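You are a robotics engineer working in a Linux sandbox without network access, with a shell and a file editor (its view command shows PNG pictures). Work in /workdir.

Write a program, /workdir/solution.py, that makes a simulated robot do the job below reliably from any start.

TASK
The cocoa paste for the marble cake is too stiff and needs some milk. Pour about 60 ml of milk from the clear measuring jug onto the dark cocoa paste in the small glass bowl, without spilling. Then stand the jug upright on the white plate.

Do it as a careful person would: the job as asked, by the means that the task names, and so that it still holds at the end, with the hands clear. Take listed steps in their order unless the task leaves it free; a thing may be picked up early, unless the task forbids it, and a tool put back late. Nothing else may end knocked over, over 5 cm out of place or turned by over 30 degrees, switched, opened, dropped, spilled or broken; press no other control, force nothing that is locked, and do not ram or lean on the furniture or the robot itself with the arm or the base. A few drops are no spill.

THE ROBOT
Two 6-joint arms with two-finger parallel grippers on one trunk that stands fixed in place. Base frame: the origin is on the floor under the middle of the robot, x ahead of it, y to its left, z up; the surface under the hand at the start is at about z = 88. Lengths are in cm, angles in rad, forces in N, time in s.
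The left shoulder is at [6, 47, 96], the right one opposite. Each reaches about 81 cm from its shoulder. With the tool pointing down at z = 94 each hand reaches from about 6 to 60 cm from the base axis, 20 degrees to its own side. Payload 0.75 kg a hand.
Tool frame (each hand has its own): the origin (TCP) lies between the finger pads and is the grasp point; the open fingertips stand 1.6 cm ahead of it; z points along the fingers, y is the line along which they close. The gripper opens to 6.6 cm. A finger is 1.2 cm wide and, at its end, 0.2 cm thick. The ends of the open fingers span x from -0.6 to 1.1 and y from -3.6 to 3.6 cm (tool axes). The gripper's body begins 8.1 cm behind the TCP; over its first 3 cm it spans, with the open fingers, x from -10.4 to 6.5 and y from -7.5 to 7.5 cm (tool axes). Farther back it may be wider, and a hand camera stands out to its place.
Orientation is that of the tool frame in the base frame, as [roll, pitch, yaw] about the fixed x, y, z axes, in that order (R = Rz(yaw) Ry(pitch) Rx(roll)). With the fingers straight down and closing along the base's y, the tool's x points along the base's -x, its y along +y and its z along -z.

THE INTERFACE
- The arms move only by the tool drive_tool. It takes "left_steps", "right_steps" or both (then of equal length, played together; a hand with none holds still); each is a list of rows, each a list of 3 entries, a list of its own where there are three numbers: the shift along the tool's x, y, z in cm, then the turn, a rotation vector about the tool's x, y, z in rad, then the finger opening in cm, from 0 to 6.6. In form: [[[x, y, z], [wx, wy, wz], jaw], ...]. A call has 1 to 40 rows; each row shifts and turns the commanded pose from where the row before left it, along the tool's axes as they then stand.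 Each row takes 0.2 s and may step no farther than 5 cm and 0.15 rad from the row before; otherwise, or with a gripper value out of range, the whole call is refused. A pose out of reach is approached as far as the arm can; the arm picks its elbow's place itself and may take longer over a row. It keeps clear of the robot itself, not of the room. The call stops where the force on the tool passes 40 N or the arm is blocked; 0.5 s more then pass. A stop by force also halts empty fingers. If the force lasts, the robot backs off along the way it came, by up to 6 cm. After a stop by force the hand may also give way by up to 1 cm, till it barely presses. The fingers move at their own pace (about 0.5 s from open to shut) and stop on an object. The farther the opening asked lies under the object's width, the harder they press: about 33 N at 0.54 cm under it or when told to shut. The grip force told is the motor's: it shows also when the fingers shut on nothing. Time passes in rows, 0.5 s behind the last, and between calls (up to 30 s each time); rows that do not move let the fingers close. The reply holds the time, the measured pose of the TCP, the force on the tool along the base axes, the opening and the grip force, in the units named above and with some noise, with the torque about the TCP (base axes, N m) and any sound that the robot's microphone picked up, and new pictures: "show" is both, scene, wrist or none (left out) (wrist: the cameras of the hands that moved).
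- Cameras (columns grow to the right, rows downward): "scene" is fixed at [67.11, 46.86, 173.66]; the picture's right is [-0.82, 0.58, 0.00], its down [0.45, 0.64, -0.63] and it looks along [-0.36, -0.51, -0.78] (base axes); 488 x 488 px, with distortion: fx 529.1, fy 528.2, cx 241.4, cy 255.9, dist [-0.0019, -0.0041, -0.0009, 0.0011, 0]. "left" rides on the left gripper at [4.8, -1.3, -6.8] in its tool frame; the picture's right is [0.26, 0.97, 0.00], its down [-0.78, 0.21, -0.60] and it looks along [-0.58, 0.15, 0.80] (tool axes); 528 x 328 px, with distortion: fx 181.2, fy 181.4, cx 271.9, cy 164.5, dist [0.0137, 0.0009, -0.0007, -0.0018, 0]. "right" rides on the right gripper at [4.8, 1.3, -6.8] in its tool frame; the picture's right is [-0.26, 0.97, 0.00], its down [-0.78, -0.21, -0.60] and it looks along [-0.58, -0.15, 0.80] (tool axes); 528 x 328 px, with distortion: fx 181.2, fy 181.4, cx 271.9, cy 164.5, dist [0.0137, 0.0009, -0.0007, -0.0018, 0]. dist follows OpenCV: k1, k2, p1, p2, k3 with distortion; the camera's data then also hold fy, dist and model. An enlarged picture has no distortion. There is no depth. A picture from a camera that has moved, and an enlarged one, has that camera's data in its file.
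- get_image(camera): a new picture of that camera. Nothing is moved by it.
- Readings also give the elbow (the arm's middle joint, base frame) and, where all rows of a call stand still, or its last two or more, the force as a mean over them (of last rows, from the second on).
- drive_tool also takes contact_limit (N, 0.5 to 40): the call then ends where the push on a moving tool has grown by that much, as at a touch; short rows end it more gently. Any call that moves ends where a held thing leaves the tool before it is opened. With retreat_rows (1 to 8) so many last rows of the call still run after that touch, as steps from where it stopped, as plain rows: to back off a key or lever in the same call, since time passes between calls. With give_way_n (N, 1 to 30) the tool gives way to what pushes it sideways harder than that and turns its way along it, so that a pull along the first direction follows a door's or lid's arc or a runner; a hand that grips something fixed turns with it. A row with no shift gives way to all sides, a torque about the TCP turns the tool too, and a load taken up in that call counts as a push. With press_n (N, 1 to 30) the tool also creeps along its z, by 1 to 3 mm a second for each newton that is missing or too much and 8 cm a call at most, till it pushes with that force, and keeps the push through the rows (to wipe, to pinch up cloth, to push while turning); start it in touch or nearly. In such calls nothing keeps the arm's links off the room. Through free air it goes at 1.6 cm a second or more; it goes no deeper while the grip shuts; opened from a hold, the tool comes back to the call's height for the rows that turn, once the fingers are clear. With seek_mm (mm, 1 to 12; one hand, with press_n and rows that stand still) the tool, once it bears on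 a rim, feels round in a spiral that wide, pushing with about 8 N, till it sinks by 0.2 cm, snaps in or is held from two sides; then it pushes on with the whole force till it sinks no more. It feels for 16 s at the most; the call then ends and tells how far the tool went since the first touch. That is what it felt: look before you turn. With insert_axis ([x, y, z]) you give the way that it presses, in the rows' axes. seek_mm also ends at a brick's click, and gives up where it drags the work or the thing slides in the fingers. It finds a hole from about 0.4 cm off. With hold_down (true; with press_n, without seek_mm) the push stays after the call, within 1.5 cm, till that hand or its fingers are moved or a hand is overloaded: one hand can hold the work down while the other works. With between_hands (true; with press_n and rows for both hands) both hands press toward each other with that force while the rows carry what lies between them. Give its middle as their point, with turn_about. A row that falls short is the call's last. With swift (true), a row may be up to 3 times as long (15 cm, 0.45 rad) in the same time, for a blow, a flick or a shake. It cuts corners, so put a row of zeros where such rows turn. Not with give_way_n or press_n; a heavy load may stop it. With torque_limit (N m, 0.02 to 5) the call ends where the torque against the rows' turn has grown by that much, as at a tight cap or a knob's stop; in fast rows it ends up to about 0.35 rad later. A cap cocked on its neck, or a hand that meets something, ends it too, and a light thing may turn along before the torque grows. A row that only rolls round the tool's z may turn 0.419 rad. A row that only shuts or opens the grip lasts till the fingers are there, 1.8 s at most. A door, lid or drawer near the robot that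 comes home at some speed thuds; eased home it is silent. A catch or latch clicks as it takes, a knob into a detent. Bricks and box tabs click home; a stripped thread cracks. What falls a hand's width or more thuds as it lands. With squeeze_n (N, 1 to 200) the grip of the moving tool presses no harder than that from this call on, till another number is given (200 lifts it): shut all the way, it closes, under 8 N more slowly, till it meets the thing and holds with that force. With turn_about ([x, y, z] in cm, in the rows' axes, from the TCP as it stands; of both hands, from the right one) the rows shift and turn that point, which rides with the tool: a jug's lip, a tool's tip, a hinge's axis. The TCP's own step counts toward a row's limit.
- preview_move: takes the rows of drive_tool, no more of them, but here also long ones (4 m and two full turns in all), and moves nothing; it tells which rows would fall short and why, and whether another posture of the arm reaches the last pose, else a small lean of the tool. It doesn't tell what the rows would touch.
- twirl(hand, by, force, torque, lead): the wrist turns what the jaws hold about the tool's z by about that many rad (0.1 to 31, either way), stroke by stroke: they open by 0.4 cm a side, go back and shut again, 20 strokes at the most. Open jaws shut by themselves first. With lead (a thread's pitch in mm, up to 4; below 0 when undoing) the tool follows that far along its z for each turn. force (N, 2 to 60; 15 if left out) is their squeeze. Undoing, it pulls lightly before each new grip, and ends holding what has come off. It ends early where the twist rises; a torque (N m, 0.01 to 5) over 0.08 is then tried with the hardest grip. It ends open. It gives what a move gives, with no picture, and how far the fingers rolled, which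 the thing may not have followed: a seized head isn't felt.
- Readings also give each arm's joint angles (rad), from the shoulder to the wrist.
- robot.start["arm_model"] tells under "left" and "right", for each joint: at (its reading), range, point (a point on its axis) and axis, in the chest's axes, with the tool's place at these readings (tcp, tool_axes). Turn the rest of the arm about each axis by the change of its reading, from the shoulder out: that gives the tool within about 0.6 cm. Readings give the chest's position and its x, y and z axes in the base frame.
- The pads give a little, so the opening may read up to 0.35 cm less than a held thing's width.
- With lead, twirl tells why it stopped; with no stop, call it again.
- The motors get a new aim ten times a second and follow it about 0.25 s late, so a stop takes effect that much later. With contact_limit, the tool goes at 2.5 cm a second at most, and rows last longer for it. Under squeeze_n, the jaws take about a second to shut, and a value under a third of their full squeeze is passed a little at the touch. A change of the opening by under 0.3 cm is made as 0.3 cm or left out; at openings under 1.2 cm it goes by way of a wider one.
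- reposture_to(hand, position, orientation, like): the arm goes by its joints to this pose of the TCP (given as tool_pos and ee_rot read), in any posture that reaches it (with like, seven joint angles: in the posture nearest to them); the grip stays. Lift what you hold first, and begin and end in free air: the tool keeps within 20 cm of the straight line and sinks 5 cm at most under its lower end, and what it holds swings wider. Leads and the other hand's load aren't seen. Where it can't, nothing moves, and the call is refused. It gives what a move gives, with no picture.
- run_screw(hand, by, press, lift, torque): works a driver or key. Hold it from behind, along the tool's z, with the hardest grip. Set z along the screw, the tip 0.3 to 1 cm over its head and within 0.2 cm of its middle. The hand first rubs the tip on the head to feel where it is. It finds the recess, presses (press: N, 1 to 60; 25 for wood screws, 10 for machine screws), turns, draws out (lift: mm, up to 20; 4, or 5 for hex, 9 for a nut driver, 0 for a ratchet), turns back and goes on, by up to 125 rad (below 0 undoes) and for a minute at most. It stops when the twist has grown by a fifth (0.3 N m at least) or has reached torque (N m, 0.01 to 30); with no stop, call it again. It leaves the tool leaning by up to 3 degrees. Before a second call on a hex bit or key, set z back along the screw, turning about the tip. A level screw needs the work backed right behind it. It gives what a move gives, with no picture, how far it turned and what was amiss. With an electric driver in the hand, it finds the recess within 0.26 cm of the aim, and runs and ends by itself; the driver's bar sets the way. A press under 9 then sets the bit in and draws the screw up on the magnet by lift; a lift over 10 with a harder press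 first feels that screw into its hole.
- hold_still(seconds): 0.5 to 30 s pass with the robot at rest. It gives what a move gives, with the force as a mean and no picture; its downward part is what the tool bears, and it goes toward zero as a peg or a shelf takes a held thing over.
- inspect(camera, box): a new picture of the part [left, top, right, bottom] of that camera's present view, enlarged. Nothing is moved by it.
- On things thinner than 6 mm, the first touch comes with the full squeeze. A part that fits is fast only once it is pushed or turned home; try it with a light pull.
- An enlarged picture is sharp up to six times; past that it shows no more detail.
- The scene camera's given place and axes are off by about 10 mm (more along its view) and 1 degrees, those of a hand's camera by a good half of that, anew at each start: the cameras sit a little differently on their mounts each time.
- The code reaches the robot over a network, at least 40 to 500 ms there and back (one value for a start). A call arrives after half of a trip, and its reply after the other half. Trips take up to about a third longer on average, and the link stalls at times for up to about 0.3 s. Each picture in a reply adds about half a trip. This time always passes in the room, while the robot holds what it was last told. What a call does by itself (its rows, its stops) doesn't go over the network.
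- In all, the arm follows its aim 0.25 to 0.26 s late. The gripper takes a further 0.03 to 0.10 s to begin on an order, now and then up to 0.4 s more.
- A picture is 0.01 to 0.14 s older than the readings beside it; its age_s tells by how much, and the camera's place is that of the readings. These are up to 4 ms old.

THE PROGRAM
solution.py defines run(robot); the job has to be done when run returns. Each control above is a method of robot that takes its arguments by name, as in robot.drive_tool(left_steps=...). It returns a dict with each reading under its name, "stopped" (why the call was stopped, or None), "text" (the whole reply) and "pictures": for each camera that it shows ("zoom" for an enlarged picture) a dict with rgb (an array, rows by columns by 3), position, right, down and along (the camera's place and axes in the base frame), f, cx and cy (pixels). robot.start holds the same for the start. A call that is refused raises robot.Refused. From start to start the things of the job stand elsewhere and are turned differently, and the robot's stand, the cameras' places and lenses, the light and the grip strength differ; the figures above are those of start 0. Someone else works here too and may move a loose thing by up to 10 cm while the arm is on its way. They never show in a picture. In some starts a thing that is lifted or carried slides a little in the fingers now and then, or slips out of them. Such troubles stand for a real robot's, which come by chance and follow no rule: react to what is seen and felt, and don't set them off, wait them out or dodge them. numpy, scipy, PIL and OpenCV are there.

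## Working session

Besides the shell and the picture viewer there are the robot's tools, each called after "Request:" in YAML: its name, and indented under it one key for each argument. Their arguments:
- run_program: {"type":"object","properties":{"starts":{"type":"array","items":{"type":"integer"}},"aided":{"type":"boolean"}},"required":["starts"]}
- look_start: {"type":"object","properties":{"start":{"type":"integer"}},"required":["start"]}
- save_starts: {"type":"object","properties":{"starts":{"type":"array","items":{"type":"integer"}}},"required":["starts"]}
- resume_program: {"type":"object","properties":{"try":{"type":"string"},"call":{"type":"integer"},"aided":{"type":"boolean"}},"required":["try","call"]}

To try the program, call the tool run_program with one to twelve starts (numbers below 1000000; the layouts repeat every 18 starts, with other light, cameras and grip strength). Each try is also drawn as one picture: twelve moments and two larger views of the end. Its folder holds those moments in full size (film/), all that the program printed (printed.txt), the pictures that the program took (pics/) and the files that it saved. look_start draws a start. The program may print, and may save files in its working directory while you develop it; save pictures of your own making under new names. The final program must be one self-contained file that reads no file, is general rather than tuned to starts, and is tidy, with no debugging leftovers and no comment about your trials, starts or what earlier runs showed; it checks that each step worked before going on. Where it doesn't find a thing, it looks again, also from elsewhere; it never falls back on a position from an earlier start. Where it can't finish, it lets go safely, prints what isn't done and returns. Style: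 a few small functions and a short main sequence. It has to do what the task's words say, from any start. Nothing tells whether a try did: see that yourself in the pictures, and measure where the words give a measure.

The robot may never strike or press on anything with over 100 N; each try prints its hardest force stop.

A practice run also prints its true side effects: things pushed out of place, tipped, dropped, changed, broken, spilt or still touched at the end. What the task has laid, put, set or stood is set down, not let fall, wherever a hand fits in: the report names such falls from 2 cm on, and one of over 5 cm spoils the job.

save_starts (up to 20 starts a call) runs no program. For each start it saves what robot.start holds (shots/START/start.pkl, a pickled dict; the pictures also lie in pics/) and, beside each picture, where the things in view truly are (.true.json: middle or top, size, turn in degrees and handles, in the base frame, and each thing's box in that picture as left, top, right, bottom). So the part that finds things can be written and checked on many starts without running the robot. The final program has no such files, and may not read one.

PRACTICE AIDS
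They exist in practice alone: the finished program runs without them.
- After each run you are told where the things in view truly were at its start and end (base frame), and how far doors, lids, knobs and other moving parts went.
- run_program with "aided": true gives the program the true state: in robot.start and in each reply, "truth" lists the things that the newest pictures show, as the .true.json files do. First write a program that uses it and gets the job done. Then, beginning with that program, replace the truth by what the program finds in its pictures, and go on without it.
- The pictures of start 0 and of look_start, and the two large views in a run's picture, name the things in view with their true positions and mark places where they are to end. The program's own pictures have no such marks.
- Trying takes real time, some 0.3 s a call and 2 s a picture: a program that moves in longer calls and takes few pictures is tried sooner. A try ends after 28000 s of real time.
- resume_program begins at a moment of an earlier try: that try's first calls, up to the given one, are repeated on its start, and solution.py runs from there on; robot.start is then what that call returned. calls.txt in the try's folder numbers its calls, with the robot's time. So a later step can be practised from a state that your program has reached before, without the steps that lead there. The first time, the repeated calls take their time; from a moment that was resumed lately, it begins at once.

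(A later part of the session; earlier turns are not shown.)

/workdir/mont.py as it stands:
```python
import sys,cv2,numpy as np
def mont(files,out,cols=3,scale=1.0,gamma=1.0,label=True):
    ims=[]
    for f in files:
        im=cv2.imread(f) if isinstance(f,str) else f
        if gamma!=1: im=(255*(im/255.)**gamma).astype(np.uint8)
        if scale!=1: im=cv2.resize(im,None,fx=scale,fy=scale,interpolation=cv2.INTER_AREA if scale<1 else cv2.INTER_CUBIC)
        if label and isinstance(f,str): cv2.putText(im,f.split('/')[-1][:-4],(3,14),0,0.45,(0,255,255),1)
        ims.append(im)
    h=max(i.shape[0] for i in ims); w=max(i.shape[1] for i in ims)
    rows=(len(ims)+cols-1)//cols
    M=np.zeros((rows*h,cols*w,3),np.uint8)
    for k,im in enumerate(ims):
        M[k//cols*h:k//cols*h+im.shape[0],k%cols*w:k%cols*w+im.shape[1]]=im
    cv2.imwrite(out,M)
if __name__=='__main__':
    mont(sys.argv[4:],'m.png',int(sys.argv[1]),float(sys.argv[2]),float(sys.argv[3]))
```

```bash
cd /workdir; grep -v "  o[0-9]* \(bowl\|plate\)" runs/037_start45/dev.txt | cut -c1-200 | awk '$1>0 || /left_|right_/' | head -110; python3 t32.py 'runs/037*'; python3 mont.py 3 0.9 0.8 runs/037_start45/g0*.jpg
```

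```text
   1.6     jaw left 3.6 gap 3.60 [ 26.46  11.97 117.65] TRUE [44.3, 11.1, 95.2] yaw 92.0 tilt 0 z [88.0, 102.5]
  11.7     jaw right 3.6 gap 3.60 [ 26.97 -10.73 117.7 ] TRUE [44.3, 11.1, 95.2] yaw 92.0 tilt 0 z [88.0, 102.5]
  20.0   o002 fit_st [41.39  9.64 89.62] yaw 93.5 tilt 0.8 ml 126.4 g 0.87 w 0.79 moved 0.4 0deg TRUE [44.3, 11.1, 95.2] yaw 92.0 tilt 0 z [88.0, 102.5]
  20.0 pick_up Grip(hand='left', side=-1, pitch=np.float64(0.4363323129985824))
  25.3     jaw left 3.6 gap 3.60 [ 25.05  80.61 121.59] TRUE [44.3, 11.1, 95.2] yaw 92.0 tilt 0 z [88.0, 102.5]
  34.1   o005 aim_at [42.93  7.4  88.25] yaw 92.1 tilt 1.8 ml 130.5 g 0.78 w 0.50 moved 2.7 2deg TRUE [44.3, 11.1, 95.2] yaw 92.0 tilt 0 z [88.0, 102.5]
  37.0   o006 fit_st [41.38  9.57 88.05] yaw 93.5 tilt 0.7 ml 127.3 g 0.88 w 0.79 moved 0.1 1deg TRUE [44.3, 11.1, 95.2] yaw 92.0 tilt 0 z [88.0, 102.5]
  37.0   o007 aim_at [43.    7.7  88.16] yaw 92.6 tilt 2.6 ml 130.6 g 0.64 w 0.77 moved 0.5 1deg TRUE [44.3, 11.1, 95.2] yaw 92.0 tilt 0 z [88.0, 102.5]
  42.4     settle 1 calls, off 0.11 [ 0.06  0.01 -0.03] lead [-0.    0.17 -0.67] 1.2deg F [0.9, -1.3, 6.4] gap 3.60
  42.4   o008 aim_at [43.13  8.5  87.34] yaw 93.0 tilt 1.5 ml 119.0 g 0.51 w 0.12 moved 0.9 1deg TRUE [44.3, 11.1, 95.2] yaw 92.0 tilt 0 z [88.0, 102.5]
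  44.2     settle 1 calls, off 0.10 [ 0.04 -0.03 -0.01] lead [-0.04  0.2  -0.66] 1.2deg F [2.9, -3.1, 6.1] gap 3.60
  44.2   o009 aim_at [43.17  8.59 87.32] yaw 92.8 tilt 1.4 ml 115.2 g 0.50 w 0.24 moved 0.1 0deg TRUE [44.3, 11.1, 95.2] yaw 92.0 tilt 0 z [88.0, 102.5]
  47.4     settle 2 calls, off 0.03 [ 0.01 -0.01  0.01] lead [ 0.21 -0.25 -0.13] 0.3deg F [-8.5, 11.6, 2.0] gap 3.60
  49.1     jaw left 2.2 gap 2.20 [41.22 18.19 97.03] TRUE [44.3, 11.1, 95.2] yaw 92.0 tilt 0 z [88.0, 102.5]
  50.5     settle 1 calls, off 0.14 [-0.05  0.13  0.02] lead [ 0.23 -0.34 -0.2 ] 0.3deg F [-10.3, 11.8, 2.6] gap 2.20
  52.3     jaw left 0.0 gap 0.83 [43.05 18.38 96.19] TRUE [44.4, 11.0, 95.3] yaw 93.0 tilt 0 z [88.0, 102.5]
  52.3   o010 check_ [41.46  9.66 87.93] yaw 93.6 tilt 1.0 ml 124.7 g 0.85 w 0.79 moved 2.0 2deg TRUE [44.4, 11.0, 95.3] yaw 93.0 tilt 0 z [88.0, 102.5]
  52.3 carry [31.71 15.99 88.  ] yaw -10.0 tilt 0.0 6.0
  70.2 put_down [31.71 15.99 88.  ]
  70.2   o012 watch [30.17 16.71 93.22] yaw -15.6 tilt 3.6 ml 132.1 g 0.88 w 0.77 moved 2.3 6deg TRUE [33.4, 17.1, 100.4] yaw -17.0 tilt 5 z [92.3, 108.5]
  73.4     settle 2 calls, off 0.13 [ 0.07 -0.02 -0.11] lead [ 0.03 -0.23  0.25] 0.4deg F [-16.3, 6.7, -4.5] gap 0.78
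  73.4   o013 watch [31.78 15.97 91.89] yaw -15.7 tilt 0.2 ml 129.8 g 0.90 w 0.77 moved 0.1 0deg TRUE [35.4, 16.1, 99.0] yaw -17.0 tilt 1 z [91.6, 106.4]
  76.3     settle 2 calls, off 0.13 [-0.06 -0.11 -0.03] lead [-0.05 -0.03 -0.32] 1.5deg F [3.8, -1.0, 4.4] gap 0.78
  78.9     settle 2 calls, off 0.39 [0.15 0.05 0.35] lead [-0.27 -0.11 -1.07] 0.8deg F [7.6, -0.2, 10.7] gap 0.78
  78.9 withdraw
  81.6     jaw left 2.2 gap 2.18 [43.15 13.15 97.36] TRUE [35.2, 15.7, 95.2] yaw -18.0 tilt 0 z [88.0, 102.5]
  87.4     backed out TRUE [35.2, 15.7, 95.2] yaw -18.0 tilt 0 z [88.0, 102.5]
  97.2 look_round
  97.2   o016 fit_st [31.48 15.77 88.05] yaw -16.2 tilt 1.1 ml 128.7 g 0.91 w 0.79 moved 0.3 1deg TRUE [35.2, 15.7, 95.2] yaw -18.0 tilt 0 z [88.0, 102.5]
  97.2 pick_up Grip(hand='right', side=1, pitch=np.float64(0.4363323129985824))
 101.1     jaw right 3.6 gap 3.60 [ 24.94 -80.63 121.8 ] TRUE [35.2, 15.7, 95.2] yaw -18.0 tilt 0 z [88.0, 102.5]
 111.5   o018 aim_at [34.2  17.25 88.28] yaw -18.3 tilt 2.2 ml 124.8 g 0.80 w 0.75 moved 2.6 3deg TRUE [35.2, 15.7, 95.2] yaw -18.0 tilt 0 z [88.0, 102.5]
 114.4   o019 fit_st [31.46 15.82 88.06] yaw -16.1 tilt 1.2 ml 115.1 g 0.45 w 0.02 moved 0.1 1deg TRUE [35.2, 15.7, 95.2] yaw -18.0 tilt 0 z [88.0, 102.5]
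 114.4   o020 fit_st [31.52 15.86 88.02] yaw -16.5 tilt 1.0 ml 115.3 g 0.47 w 0.02 moved 0.2 1deg TRUE [35.2, 15.7, 95.2] yaw -18.0 tilt 0 z [88.0, 102.5]
 114.4   o021 fit_st [34.04  3.87 88.19] yaw 54.5 tilt 1.4 ml 115.0 g 0.26 w 0.01 moved 0.1 1deg TRUE [35.2, 15.7, 95.2] yaw -18.0 tilt 0 z [88.0, 102.5]
 114.4   o022 aim_at [33.96 17.08 88.28] yaw -18.8 tilt 2.0 ml 127.5 g 0.67 w 0.73 moved 0.3 1deg TRUE [35.2, 15.7, 95.2] yaw -18.0 tilt 0 z [88.0, 102.5]
 125.7     settle 3 calls, off 0.16 [ 0.08  0.06 -0.12] lead [-0.16  0.3   0.31] 0.6deg F [-8.7, -10.9, 1.6] gap 3.60
 125.7   o023 aim_at [33.87 16.51 88.63] yaw -18.6 tilt 2.1 ml 115.0 g 0.46 w 0.00 moved 0.7 0deg TRUE [35.2, 15.7, 95.2] yaw -18.0 tilt 0 z [88.0, 102.5]
 129.5     settle 3 calls, off 0.29 [ 0.05 -0.14 -0.25] lead [-0.06 -0.09  2.41] 2.3deg F [8.5, 11.4, -6.2] gap 3.60
 129.5   o024 aim_at [33.89 16.42 88.5 ] yaw -18.5 tilt 2.4 ml 115.0 g 0.42 w 0.00 moved 0.1 1deg TRUE [35.2, 15.7, 95.2] yaw -18.0 tilt 0 z [88.0, 102.5]
 134.3     settle 3 calls, off 0.24 [-0.14  0.18 -0.09] lead [ 0.15  0.07 -0.2 ] 0.3deg F [-11.7, -13.1, 3.3] gap 3.60
 136.1     jaw right 2.2 gap 2.20 [41.98 12.02 98.52] TRUE [35.5, 16.0, 95.2] yaw -13.0 tilt 0 z [88.0, 102.5]
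 138.5     settle 2 calls, off 0.06 [-0.03 -0.04  0.04] lead [-0.07  0.3  -0.29] 0.2deg F [-9.9, -13.9, 3.7] gap 2.20
 140.3     jaw right 0.0 gap 0.96 [42.67 13.57 97.84] TRUE [35.4, 16.0, 95.3] yaw -13.0 tilt 0 z [88.0, 102.5]
 140.3   o025 check_ [31.58 16.39 87.78] yaw -17.2 tilt 1.2 ml 121.2 g 0.56 w 0.20 moved 2.2 3deg TRUE [35.4, 16.0, 95.3] yaw -13.0 tilt 0 z [88.0, 102.5]
 140.3 pour
 140.3 carry [ 41.97 -15.85 106.44] yaw -100.0 tilt 0.0
 145.0     LEAD right 3.9 [-0.26 -0.32  3.92] 3.4deg at [ 40.62  11.04 106.63]
 154.7   o030 watch [ 43.48 -18.4  101.71] yaw -96.9 tilt 3.4 ml 127.0 g 0.78 w 0.47 moved 4.2 3deg TRUE [43.8, -18.7, 108.9] yaw -98.0 tilt 4 z [101.1, 116.7]
 159.3     settle 1 calls, off 1.17 [-0.36 -0.66  0.9 ] lead [0.15 0.32 0.45] 1.0deg F [-4.2, -10.3, -10.4] gap 0.96
 165.2   o031 watch [ 39.95 -24.11 104.52] yaw -97.1 tilt 38.4 ml 135.9 g 0.79 w 0.73 moved 1.3 2deg TRUE [40.9, -20.2, 110.9] yaw -99.0 tilt 40 z [99.8, 122.1]
 169.9     settle 1 calls, off 0.12 [0.07 0.02 0.1 ] lead [0.08 0.27 0.22] 1.2deg F [-4.0, -9.0, -4.2] gap 0.96
 171.6   o033 watch [ 39.95 -28.26 104.71] yaw -99.0 tilt 57.8 ml 124.2 g 0.74 w 0.59 moved 0.6 1deg TRUE [41.3, -21.7, 109.2] yaw -102.0 tilt 58 z [98.0, 120.5]
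 175.4     settle 1 calls, off 0.21 [-0.04  0.05  0.2 ] lead [0.12 0.19 0.03] 1.5deg F [0.8, -0.5, 2.2] gap 0.95
 177.2   o037 watch [ 39.64 -28.7  103.92] yaw -98.9 tilt 62.0 ml 124.1 g 0.72 w 0.60 moved 0.2 0deg TRUE [41.1, -21.9, 108.0] yaw -103.0 tilt 63 z [96.9, 119.1]
 179.1     settle 1 calls, off 0.11 [ 0.05 -0.01  0.09] lead [ 0.07  0.18 -0.02] 1.6deg F [0.7, 0.7, 3.2] gap 0.95
 180.8   o038 watch [ 39.71 -29.   103.49] yaw -99.7 tilt 63.2 ml 123.6 g 0.72 w 0.65 moved 0.2 0deg TRUE [41.2, -22.2, 107.6] yaw -103.0 tilt 64 z [96.5, 118.7]
 182.7     settle 1 calls, off 0.04 [0.02 0.02 0.03] lead [ 0.06  0.17 -0.  ] 1.5deg F [1.8, 0.3, 2.7] gap 0.95
 184.5   o039 watch [ 39.58 -29.56 103.45] yaw -100.4 tilt 64.8 ml 123.1 g 0.70 w 0.63 moved 0.2 0deg TRUE [41.1, -22.5, 107.3] yaw -104.0 tilt 66 z [96.2, 118.3]
 184.5 trickle
 188.7   o040 watch [ 39.52 -30.16 103.17] yaw -100.9 tilt 67.0 ml 121.5 g 0.69 w 0.67 moved 0.2 0deg TRUE [41.1, -22.8, 106.6] yaw -105.0 tilt 68 z [95.7, 117.5]
 192.9   o041 watch [ 39.4  -30.69 102.73] yaw -101.2 tilt 69.0 ml 111.9 g 0.70 w 0.68 moved 0.0 0deg TRUE [41.0, -23.1, 105.9] yaw -105.0 tilt 70 z [95.1, 116.7]
 197.2   o042 watch [ 39.21 -31.23 102.55] yaw -101.4 tilt 71.2 ml 95.4 g 0.70 w 0.63 moved 0.1 0deg TRUE [40.8, -23.5, 105.5] yaw -106.0 tilt 72 z [94.9, 116.1]
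 201.4   o043 watch [ 39.16 -31.62 102.7 ] yaw -101.4 tilt 73.0 ml 74.7 g 0.69 w 0.67 moved 0.1 0deg TRUE [40.8, -23.8, 105.4] yaw -106.0 tilt 74 z [94.9, 115.8]
 205.1   o044 watch [ 39.13 -31.81 102.87] yaw -101.7 tilt 73.8 ml 63.0 g 0.68 w 0.67 moved 0.0 0deg TRUE [40.8, -23.9, 105.4] yaw -107.0 tilt 75 z [95.0, 115.8]
 209.3   o045 watch [ 39.49 -30.44 102.35] yaw -101.8 tilt 68.8 ml 64.0 g 0.68 w 0.66 moved 0.1 0deg TRUE [41.1, -22.8, 105.5] yaw -106.0 tilt 70 z [94.8, 116.3]
 209.3 PRINT Poured 60 ml.
 218.3 carry [32.63  4.09 88.  ] yaw -100.0 tilt 0.0 6.0
 224.3 STOPPED time: 224.3
left_tool_pos: [25.03, 80.01, 122.3]
left_ee_rot: [3.141, 1.121, -2.094]
left_contact_force: [0.7, 1.2, 0.0]
left_ft_torque: [-0.05, -0.01, 0.01]
left_finger_gap: 2.18
left_finger_force: 0.0
left_joint angles: [-1.047, -0.504, 0.0, 1.878, -0.002, 0.649, 0.0]
left_elbow: [1.42, 38.98, 125.1]
right_tool_pos: [31.25, -5.44, 110.45]
right_ee_rot: [3.033, 1.126, 2.867]
right_contact_force: [-0.5, 0.5, -0.2]
right_ft_torque: [0.08, 0.05, 0.04]
right_finger_gap: 0.0
right_finger_force: 17.5
right_joint angles: [1.405, 0.323, 0.0, 1.367, -1.131, 1.51, 1.724]
right_elbow: [8.5, -31.99, 122.
 225.1 PRINT Trying again: the right arm was stopped in row 20 (right hand): the held thing left the tool; the commanded pose is now the measured one.
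 225.1 let_go
 225.1 withdraw
 227.8     jaw right 2.2 gap 2.20 [ 31.21  -5.36 109.89] TRUE [35.9, -2.6, 95.2] yaw -110.0 tilt 0 z [88.0, 102.5]
 233.7     backed out TRUE [35.9, -2.6, 95.2] yaw -110.0 tilt 0 z [88.0, 102.5]
 244.3 look_round
 244.3   o049 fit_st [35.39 -1.86 88.12] yaw -108.7 tilt 1.0 ml 61.5 g 0.84 w 0.52 moved 0.8 1deg TRUE [35.9, -2.6, 95.2] yaw -110.0 tilt 0 z [88.0, 102.5]
 244.3   o050 fit_st [35.39 -2.29 88.47] yaw -109.0 tilt 0.7 ml 66.9 g 0.85 w 0.54 moved 0.3 0deg TRUE [35.9, -2.6, 95.2] yaw -110.0 tilt 0 z [88.0, 102.5]
 244.3 PRINT Trying again: no grip on the handle leads on from here.
 244.3 let_go
 244.3 look_round
 244.3   o053 fit_st [35.37 -2.23 88.47] yaw -108.4 tilt 1.0 ml 65.3 g 0.86 w 0.54 moved 0.3 1deg TRUE [35.9, -2.6, 95.2] yaw -110.0 tilt 0 z [88.0, 102.5]
 244.3   o054 fit_st [35.35 -2.23 88.43] yaw -108.0 tilt 0.8 ml 67.2 g 0.86 w 0.54 moved 0.2 0deg TRUE [35.9, -2.6, 95.2] yaw -110.0 tilt 0 z [88.0, 102.5]
 244.3 PRINT Trying again: no grip on the handle leads on from here.
 244.3 let_go
 244.3 look_round
 244.3   o057 fit_st [35.38 -2.25 88.45] yaw -109.0 tilt 0.8 ml 66.4 g 0.85 w 0.53 moved 0.2 1deg TRUE [35.9, -2.6, 95.2] yaw -110.0 tilt 0 z [88.0, 102.5]
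 244.3   o058 fit_st [35.39 -2.29 88.48] yaw -108.5 tilt 0.8 ml 67.7 g 0.86 w 0.55 moved 0.1 1deg TRUE [35.9, -2.6, 95.2] yaw -110.0 tilt 0 z [88.0, 102.5]
 244.3 PRINT Trying again: no grip on the handle leads on from here.
 244.3 let_go
 244.3 look_round
 244.3   o061 fit_st [35.34 -2.16 88.37] yaw -108.2 tilt 0.9 ml 67.4 g 0.85 w 0.52 moved 0.3 1deg TRUE [35.9, -2.6, 95.2] yaw -110.0 tilt 0 z [88.0, 102.5]
 244.3   o062 fit_st [35.36 -2.23 88.46] yaw -108.1 tilt 1.0 ml 65.9 g 0.86 w 0.53 moved 0.2 0deg TRUE [35.9, -2.6, 95.2] yaw -110.0 tilt 0 z [88.0, 102.5]
 244.3 PRINT Trying again: no grip on the handle leads on from here.
 244.3 let_go
21
mean [ 0.26 -0.11  0.43] sd [0.44 0.16 1.26]
fwd -0.07 out -0.04 dyaw -1 037_start350 left -1 0.80 ('0.49', '0.00', '0.4')
fwd -0.07 out -0.10 dyaw -1 037_start45 left -1 0.83 ('0.50', '0.24', '0.1')
fwd -0.07 out -0.00 dyaw -1 037_start12 left 1 0.61 ('0.54', '0.57', '0.1')
fwd 0.01 out -0.10 dyaw -0 037_start21 left -1 0.94 ('0.49', '0.00', '0.3')
fwd 0.05 out -0.43 dyaw 1 037_start13 left 1 0.55 ('0.58', '0.60', '0.3')
fwd 0.06 out -0.17 dyaw 1 037_start350 left 1 0.66 ('0.63', '0.70', '0.6')
fwd 0.08 out -0.31 dyaw -0 037_start38 right -1 0.82 ('0.48', '0.59', '0.1')
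fwd 0.08 out 0.05 dyaw 1 037_start31 right -1 0.62 ('0.51', '0.59', '0.3')
fwd 0.12 out -0.19 dyaw 0 037_start21 left 1 0.57 ('0.55', '0.60', '0.1')
fwd 0.13 out 0.14 dyaw 1 037_start12 left 1 0.61 ('0.58', '0.65', '0.2')
fwd 0.14 out 0.02 dyaw -0 037_start13 right -1 0.64 ('0.58', '0.63', '0.2')
fwd 0.17 out -0.24 dyaw 2 037_start31 left 1 0.62 ('0.57', '0.59', '0.2')
fwd 0.26 out 0.10 dyaw 1 037_start12 left -1 0.94 ('0.43', '0.00', '0.1')
fwd 0.91 out -0.24 dyaw -0 037_start13 left -1 0.90 ('0.53', '0.00', '0.2')
fwd 1.18 out 0.06 dyaw 5 037_start45 right 1 0.96 ('0.42', '0.00', '0.1')
fwd 1.23 out -0.25 dyaw -0 037_start31 left -1 0.96 ('0.54', '0.00', '0.4')
fwd 1.23 out -0.25 dyaw -0 037_start31 left -1 0.96 ('0.50', '0.00', '0.2')
[-0.07  0.    0.08  0.17  1.23] [-0.43 -0.31 -0.24 -0.1   0.02  0.1   0.14]
```

View /workdir/m.png

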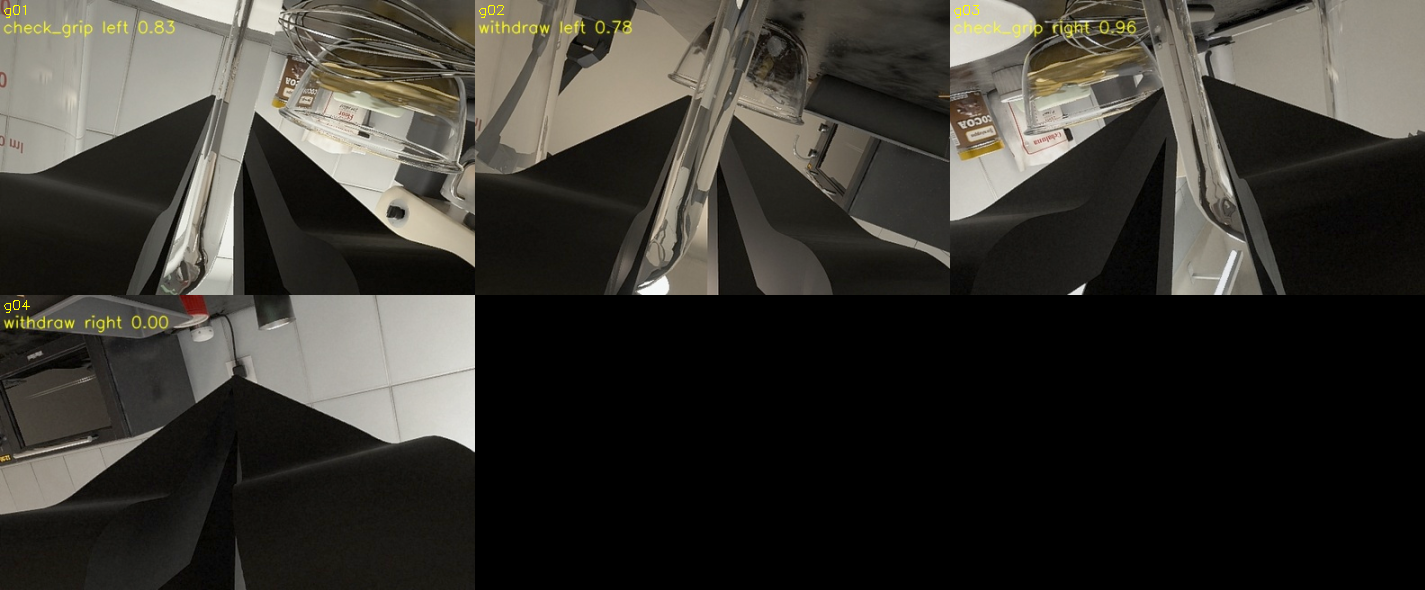

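```bash
cd /workdir; wc -l parts/*.py; cat parts/p1_geo.py parts/p2_plan.py
```

```text
  173 parts/p1_geo.py
  214 parts/p2_plan.py
  207 parts/p3_vision.py
  143 parts/p3b_eyes.py
   72 parts/p4_arm.py
  338 parts/p5_job.py
 1147 total
"""Pour 60 ml of milk from the measuring jug onto the cocoa paste, then stand the jug on the plate.

Lengths are in cm, angles in rad. A pose is a 4 x 4 matrix in the base frame. The jug's frame has its
origin under the middle of its base, z up its axis and x toward its handle.
"""
from collections import namedtuple
from contextlib import suppress
from itertools import product

import cv2
import numpy as np
from numpy import radians as rad
from numpy.linalg import inv, norm
from scipy.optimize import brentq
from scipy.spatial.transform import Rotation

WANTED_ML = 60.0
ATTEMPTS = 10
TABLE = 88.0

SHOULDER = {"left": np.array([6.0, 47.0, 96.0]), "right": np.array([6.0, -47.0, 96.0])}
OTHER = {"left": "right", "right": "left"}
UPPER_ARM, FOREARM, HAND = 30.58, 30.0, 20.0
OPEN, NARROW, SNUG = 6.6, 3.6, 2.2
FAST, STEADY, SLOW = 3.5, 2.0, 1.2
MOST_LEAD = 6.0

JUG_HEIGHT, JUG_RADIUS = 14.4, 5.87
LIP = np.array([-7.05, 0.0, JUG_HEIGHT])
MIDDLE = np.array([1.0, 0.0, JUG_HEIGHT / 2])
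GRIP_POINT = np.array([9.5, 0.0, 9.2])
GRIP_PITCH, GRIP_DEPTH, BAR_SLANT = rad(25), 0.4, rad(2)
BOWL_HEIGHT, BOWL_RADIUS = 9.0, 8.55
PLATE_HEIGHT, PLATE_RADIUS, PLATE_FLOOR = 1.9, 9.98, 0.6


class Trouble(Exception):
    """A step did not work."""


class Stopped(Trouble):
    """An arm has been stopped on its way."""


class Moved(Exception):
    """A thing is no longer where it was, so the way has to be planned anew."""


# ---------------------------------------------------------------- poses and kinematics

def pose(position=(0, 0, 0), rotation=np.eye(3)):
    matrix = np.eye(4)
    matrix[:3, :3], matrix[:3, 3] = rotation, position
    return matrix


def about_y(angle):
    c, s = np.cos(angle), np.sin(angle)
    return np.array([[c, 0, s], [0, 1, 0], [-s, 0, c]])


def about_z(angle):
    c, s = np.cos(angle), np.sin(angle)
    return np.array([[c, -s, 0], [s, c, 0], [0, 0, 1]])


def turned(vector):
    return cv2.Rodrigues(np.array(vector, float))[0]


def turn_of(rotation):
    return Rotation.from_matrix(rotation).as_rotvec()


def apply(frame, points):
    return points @ frame[:3, :3].T + frame[:3, 3]


def raised(frame, height):
    return pose([0, 0, height]) @ frame


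def carried_along(frame, start, end):
    """The pose, shifted and turned by what lies between two others."""
    return pose((frame + end - start)[:3, 3], end[:3, :3] @ start[:3, :3].T @ frame[:3, :3])


def apart(a, b, lever=12):
    """How far two poses differ, with a turn counted at the end of this lever."""
    return max(norm((a - b)[:3, 3]), lever * norm(turn_of(a[:3, :3].T @ b[:3, :3])))


def bearing(vector):
    return np.arctan2(vector[1], vector[0])


def wrapped(angle):
    return (angle + np.pi) % (2 * np.pi) - np.pi


def aimed(azimuth, pitch):
    """The tool's axes when its fingers point along the azimuth, pitched down, and close level."""
    return about_z(azimuth) @ about_y(np.pi / 2 + pitch)


def standing(place, yaw, floor=TABLE):
    return pose([place[0], place[1], floor], about_z(yaw))


def wrist_of(hand, tool):
    return tool[:3, 3] - HAND * tool[:3, 2] - SHOULDER[hand]


def joints(hand, tool):
    """Waist, shoulder, elbow and the three wrist angles, with the wrist pitch positive."""
    wrist = wrist_of(hand, tool)
    reach = np.clip(norm(wrist), 5, UPPER_ARM + FOREARM - 0.01)
    rise = np.arctan2(wrist[2], np.hypot(wrist[0], wrist[1]))
    upper = rise + np.arccos((reach ** 2 + UPPER_ARM ** 2 - FOREARM ** 2) / (2 * reach * UPPER_ARM))
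    fore = rise - np.arccos((reach ** 2 - UPPER_ARM ** 2 + FOREARM ** 2) / (2 * reach * FOREARM))
    m = about_y(fore) @ about_z(-bearing(wrist)) @ tool[:3, :3] @ about_y(-np.pi / 2)
    return np.array([bearing(wrist), 1.373 - upper, 0.197 + upper - fore, np.arctan2(m[1, 0], -m[2, 0]),
                     np.arccos(np.clip(m[0, 0], -1, 1)), np.arctan2(m[0, 1], m[0, 2])])


def arm_points(hand, tool):
    """Points along the upper arm and the forearm."""
    waist, shoulder = joints(hand, tool)[:2]
    elbow = UPPER_ARM * aimed(waist, shoulder - 1.373)[:, 2]
    return SHOULDER[hand] + np.vstack([np.linspace(0 * elbow, elbow, 7), np.linspace(elbow, wrist_of(hand, tool), 8)])


def strain(hand, *tools):
    """How awkward the worst of these tool poses is for the arm; infinite where it cannot go."""
    worst = 0.0
    for tool in tools:
        reach, q = norm(wrist_of(hand, tool)), joints(hand, tool)
        rolled = max(abs(q[3]), abs(q[5]))
        near_limit = max(0, 20 - reach, reach - 56, 30 * max(0.2 - q[4], q[4] - 2.05, rolled - 2.85, -1.6 - q[1]))
        if near_limit > 4:
            return np.inf
        worst = max(worst, (max(0, reach - 49) / 7) ** 3 + 3 * max(0, 0.45 - q[4]) + max(0, q[4] - 1.6)
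                    + max(0, rolled - 2.2) + 2 * near_limit)
    return worst


def jumps(hand, tools):
    """Whether the wrist would have to flip between two of these poses."""
    return np.abs(np.diff([joints(hand, tool) for tool in tools], axis=0)).max() > 1.5


def line(start, end):
    """A straight path from one pose to another, as a function of 0..1."""
    turn = turn_of(end[:3, :3] @ start[:3, :3].T)
    return lambda u: pose(start[:3, 3] + u * (end - start)[:3, 3], turned(u * turn) @ start[:3, :3])


def swing(hand, start, end, hump=0.0):
    """A path round the shoulder on which the tool's heading, pitch and roll change evenly."""
    def polar(tool):
        wrist = wrist_of(hand, tool)
        heading = bearing(tool[:3, 1]) - np.pi / 2
        rest = Rotation.from_matrix(about_z(-heading) @ tool[:3, :3] @ about_y(-np.pi / 2)).as_euler("ZXY")
        return np.array([bearing(wrist), norm(wrist[:2]), tool[2, 3], wrapped(heading - bearing(wrist)), *rest[1:]])

    def path(u):
        azimuth, radius, height, heading, roll, pitch = (1 - u) * first + u * last
        axes = Rotation.from_euler("ZXY", [azimuth + heading, roll, pitch + np.pi / 2]).as_matrix()
        place = SHOULDER[hand] + radius * about_z(azimuth)[:, 0] + HAND * axes[:, 2]
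        return pose([place[0], place[1], height + hump * np.sin(np.pi * u)], axes)

    first, last = polar(start), polar(end)
    return path


# ---------------------------------------------------------------- planning

Grip = namedtuple("Grip", "hand side pitch")
GRIPS = [Grip(hand, side, GRIP_PITCH) for hand in SHOULDER for side in (1, -1)]
YAWS = rad(np.arange(-180, 180, 10))
STAND_OFF, BACK_OFF = pose([2.8, 0, -11.2], about_y(rad(20))), pose([0, 0, -4.9])
HOVER, SAFE_HEIGHT = 6.0, TABLE + 11
HAND_HULL = np.array([*product((-3, 2, 6.5), (-7.5, -3.7, 0, 3.7, 7.5), (-8.1, -11)),
                      *product((-10.4, -7), (-3, 3), (-8.1, -11)), *product((-4, 4), (-4, 0, 4), (-15, -19, -23)),
                      *product((0,), (-2.5, 2.5), (1.6, -3))])
JUG_HULL = np.array([[radius * np.cos(a), radius * np.sin(a), z] for a in YAWS[::3]
                     for radius, z in ((5, 0), (5.5, 7), (6.3, JUG_HEIGHT))] + [[10, 0, 3], [10, 0, 13]])


class Layout:
    """Where things stand: the scene camera, the jug's pose (None while it is held), the bowl and the plate.

    back: where the crowded back of the table begins. spare: places on its free front, between the three things.
    poor_yaws: the jug's yaws at which a pour has not worked.
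    """

    def __init__(self, eye, jug, bowl, plate):
        self.eye, self.jug, self.bowl, self.plate, self.poor_yaws = eye, jug, bowl, plate, []
        home, self.back = jug[:3, 3], plate[0] - 8
        front = min(home[0], bowl[0], plate[0] - 30)
        self.spare = np.array([*product(np.linspace(front, max(home[0], front + 8), 3),
                                        np.linspace(bowl[1] - 4, max(home[1], plate[1]), 10), [TABLE])])

    def shift(self, by):
        self.bowl, self.plate, self.spare, self.back = self.bowl + by, self.plate + by, self.spare + by, self.back + by[0]


def backed(tool, distance):
    return tool @ pose([0, 0, -distance])


def in_hand(grip):
    """The tool in the jug's frame: it comes from the side and puts one finger through the handle."""
    return backed(pose(GRIP_POINT, about_y(BAR_SLANT) @ aimed(grip.side * np.pi / 2, grip.pitch)), -GRIP_DEPTH)


def lifted(hand, tool, height):
    """The tool so much higher, and drawn toward the shoulder if the arm would be stretched out."""
    wrist = wrist_of(hand, raised(tool, height))
    inward = np.clip(norm(wrist) - 54, 0, 0.7 * height)
    return pose([0, 0, height] - inward * about_z(bearing(wrist))[:, 0]) @ tool


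def parked(hand):
    """Out of the way at the arm's own side, with the hand's camera looking at the wall."""
    outward = np.sign(SHOULDER[hand][1]) * rad(60)
    return pose(SHOULDER[hand] + 38 * about_z(outward)[:, 0] + [0, 0, 27], aimed(outward, rad(25)))


def lookout(hand):
    """Above the table's front edge, with the hand's camera looking over the table."""
    side = np.sign(SHOULDER[hand][1])
    return pose([28, 28 * side, 123], aimed(-side * rad(35), rad(52)))


def gap_to_post(points, place, radius, height):
    return np.maximum(norm(points[:, :2] - place[:2], axis=1) - radius, points[:, 2] - TABLE - height).min()


def room(points, layout):
    """The least room between these points and the bowl, or the crowded back of the table beside the plate."""
    beside = np.maximum(layout.back - points[:, 0], 13.5 - norm(points[:, :2] - layout.plate[:2], axis=1))
    back = np.maximum(beside, points[:, 2] - TABLE - 10.5).min()
    return min(gap_to_post(points, layout.bowl, BOWL_RADIUS, BOWL_HEIGHT), back + 1)


def sight_gap(eye, targets, points):
    """How near these points come to the lines of sight from the eye to the targets."""
    rays = targets - eye
    share = np.clip((points - eye) @ rays.T / (rays ** 2).sum(axis=1), 0, 1)
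    return norm(points[:, None] - eye - share[..., None] * rays, axis=2).min()


def passage(hand, start, end, layout, load, hover):
    """Paths that lead up, across and down to so high above the end. load: a held jug's hull, in the tool's axes."""
    hull = np.vstack([HAND_HULL, *load])

    def cost(up, down, hump):
        path = swing(hand, lifted(hand, start, up), lifted(hand, end, down), hump)
        tools = [path(u) for u in np.linspace(0, 1, 25)]
        points = np.array([apply(tool, hull) for tool in tools])
        gap, lowest = room(np.vstack(points), layout), points[..., 2].min(axis=1)
        if layout.jug is not None:
            gap = min(gap, gap_to_post(np.vstack(points), layout.jug[:3, 3], JUG_RADIUS + 1, JUG_HEIGHT))
        if gap < 1 or lowest.min() < TABLE + 3 or jumps(hand, tools):
            return np.inf
        return (strain(hand, *tools[2:]) + 0.8 * max(0, 5 - gap) + 0.8 * (SAFE_HEIGHT - lowest).clip(0).mean()
                + 0.03 * (up + down + hump))

    def lifts(tool):
        aloft = apply(tool, hull)[:, 2].min() > SAFE_HEIGHT
        return [z for z in ((0, 4, 8) if aloft else (HOVER, 9, 13)) if strain(hand, lifted(hand, tool, z)) < np.inf]

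    best = min([(cost(*choice), choice) for choice in product(lifts(start) or [HOVER], lifts(end), (0, 6, 14))],
               default=(np.inf, None))
    if best[0] == np.inf:
        raise Trouble(f"there is no clear way for the {hand} hand")
    up, down, hump = best[1]
    above_start, above_end = lifted(hand, start, up), lifted(hand, end, down)
    return [line(start, above_start), swing(hand, above_start, above_end, hump), line(above_end, lifted(hand, end, hover))]


def standing_cost(grip, jug, layout):
    """What it costs to take the jug from this pose, or to leave it there, in this grip."""
    tool = jug @ in_hand(grip)
    before = tool @ STAND_OFF
    if strain(grip.hand, tool) == np.inf:
        return np.inf
    gap = min(room(apply(t, HAND_HULL), layout) for t in (tool, tool @ BACK_OFF, before))
    if gap < 1:
        return np.inf
    return (strain(grip.hand, tool, before, *(lifted(grip.hand, t, HOVER) for t in (tool, before)))
            + 0.5 * max(0, 3.5 - gap) + max(0, -tool[0, 2] - 0.3))


def pouring(bowl, yaw, tilt):
    """The jug's pose over the bowl. It turns about its grip point and is higher while its base swings by."""
    lip = np.array([bowl[0], bowl[1], TABLE + BOWL_HEIGHT + 3]) + 0.5 * about_z(yaw)[:, 0]
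    pivot = lip + about_z(yaw) @ about_y(-rad(75)) @ (GRIP_POINT - LIP)
    pivot[2] += np.interp(tilt, rad([0, 40, 56, 70]), [1, 3.5, 3.5, 0])
    return pose(pivot, about_z(yaw) @ about_y(-tilt)) @ pose(-GRIP_POINT)


def watching_cost(grip, jug, layout):
    """How badly the scene camera would see the tilted jug's milk: hidden, against something white or edge on."""
    tool = jug @ in_hand(grip)
    milk = apply(jug, np.array([[-2, -4.5, 0], [-2, 4.5, 0], [-4, -3, 7], [-4, 3, 7], [-5, 0, 0], [-6, 0, 12]]))
    hand, arm = apply(tool, HAND_HULL[:-4]), arm_points(grip.hand, tool)

    def clear(targets):
        return min(sight_gap(layout.eye, targets, hand) - 1.5, sight_gap(layout.eye, targets, arm) - 5)

    if clear(milk) < 0:
        return np.inf
    rays = milk[:5] - layout.eye
    behind = milk[:5] + rays * ((TABLE + 2.5 - milk[:5, 2]) / rays[:, 2])[:, None]
    white = min(norm(behind[:, :2] - layout.bowl[:2], axis=1).min() - 6.5,
                norm(behind[:, :2] - layout.plate[:2], axis=1).min() - PLATE_RADIUS)
    into_mouth = -rays[4] @ jug[:3, 2] / norm(rays[4])
    return (0.5 * max(0, 3 - clear(milk)) + 0.3 * max(0, 2 - clear(apply(jug, JUG_HULL[2::3])))
            + 0.6 * max(0, 2.5 - white) + np.interp(into_mouth, [-0.7, -0.35, 0, 0.3, 0.65, 1], [1.5, 0.7, 1.5, 0, 0, 1]))


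def pour_plan(grip, layout):
    """Cost and the jug's yaw for the best pour in this grip."""
    def cost(yaw):
        tools = [pouring(layout.bowl, yaw, tilt) @ in_hand(grip) for tilt in rad([0, 20, 40, 55, 70, 85])]
        awkward = strain(grip.hand, *tools)
        if awkward == np.inf or jumps(grip.hand, tools):
            return np.inf
        failures = sum(np.cos(yaw - other) > 0.85 for other in layout.poor_yaws)
        return 1.5 * awkward + 3 * failures + watching_cost(grip, pouring(layout.bowl, yaw, rad(75)), layout)

    return min((cost(yaw), yaw) for yaw in YAWS)


def plate_plan(grip, layout):
    """Cost and the jug's yaw for standing it on the plate, with the hand on the robot's side."""
    return min((standing_cost(grip, standing(layout.plate, yaw, TABLE + PLATE_FLOOR), layout), yaw)
               for yaw in YAWS if np.cos(yaw) < -0.7)


def resting_poses(layout):
    """Poses for setting the jug down to change grips, on the free front of the table."""
    places = [p for p in layout.spare if min(norm(p - layout.bowl), norm(p - layout.plate)) > 17.5]
    jugs = [standing(place, yaw) for place in places for yaw in YAWS]
    return [jug for jug in jugs if room(apply(jug, JUG_HULL[-2:]), layout) > 3]


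class Routes:
    """The cheapest chains of grips that lead to the pour, if that is still to do, and on to the plate."""

    REGRIP = 1.5

    def __init__(self, layout, poured, present_grip):
        self.layout, grips = layout, {*GRIPS, present_grip} - {None}
        rests = resting_poses(layout)
        costs = {grip: np.array([standing_cost(grip, jug, layout) for jug in rests]) for grip in grips}
        unease = np.array([max(0, jug[0, 0]) + 0.1 * max(0, 21 - norm(jug[:3, 3] - layout.bowl)) for jug in rests])
        self.change = {(a, b): min(zip(self.REGRIP + costs[a] + costs[b] + unease, rests), key=lambda way: way[0],
                                   default=(np.inf, None)) for a, b in product(grips, GRIPS)}
        self.to_go = self.chains({grip: plate_plan(grip, layout)[0] for grip in grips})
        if not poured:
            self.to_go = self.chains({grip: pour_plan(grip, layout)[0] + self.to_go[grip][0] for grip in grips})

    def chains(self, goal_costs):
        """For each grip: the cost to the goal, and the next grip (None if it serves as it is)."""
        best = {grip: (cost, None) for grip, cost in goal_costs.items()}
        for _, a, b in product(range(3), goal_costs, GRIPS):
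            if self.change[a, b][0] + best[b][0] < best[a][0]:
                best[a] = (self.change[a, b][0] + best[b][0], b)
        return best

    def first_grip(self):
        cost, grip = min((standing_cost(grip, self.layout.jug, self.layout) + self.to_go[grip][0], grip) for grip in GRIPS)
        if cost == np.inf:
            raise Trouble("no grip on the handle leads on from here")
        return grip

    def resting_pose(self, grip):
        """Where to set the jug down for the next grip; None if this grip serves."""
        cost, following = self.to_go[grip]
        if cost == np.inf:
            raise Trouble("this grip leads nowhere")
        return following and self.change[grip, following][1]
```

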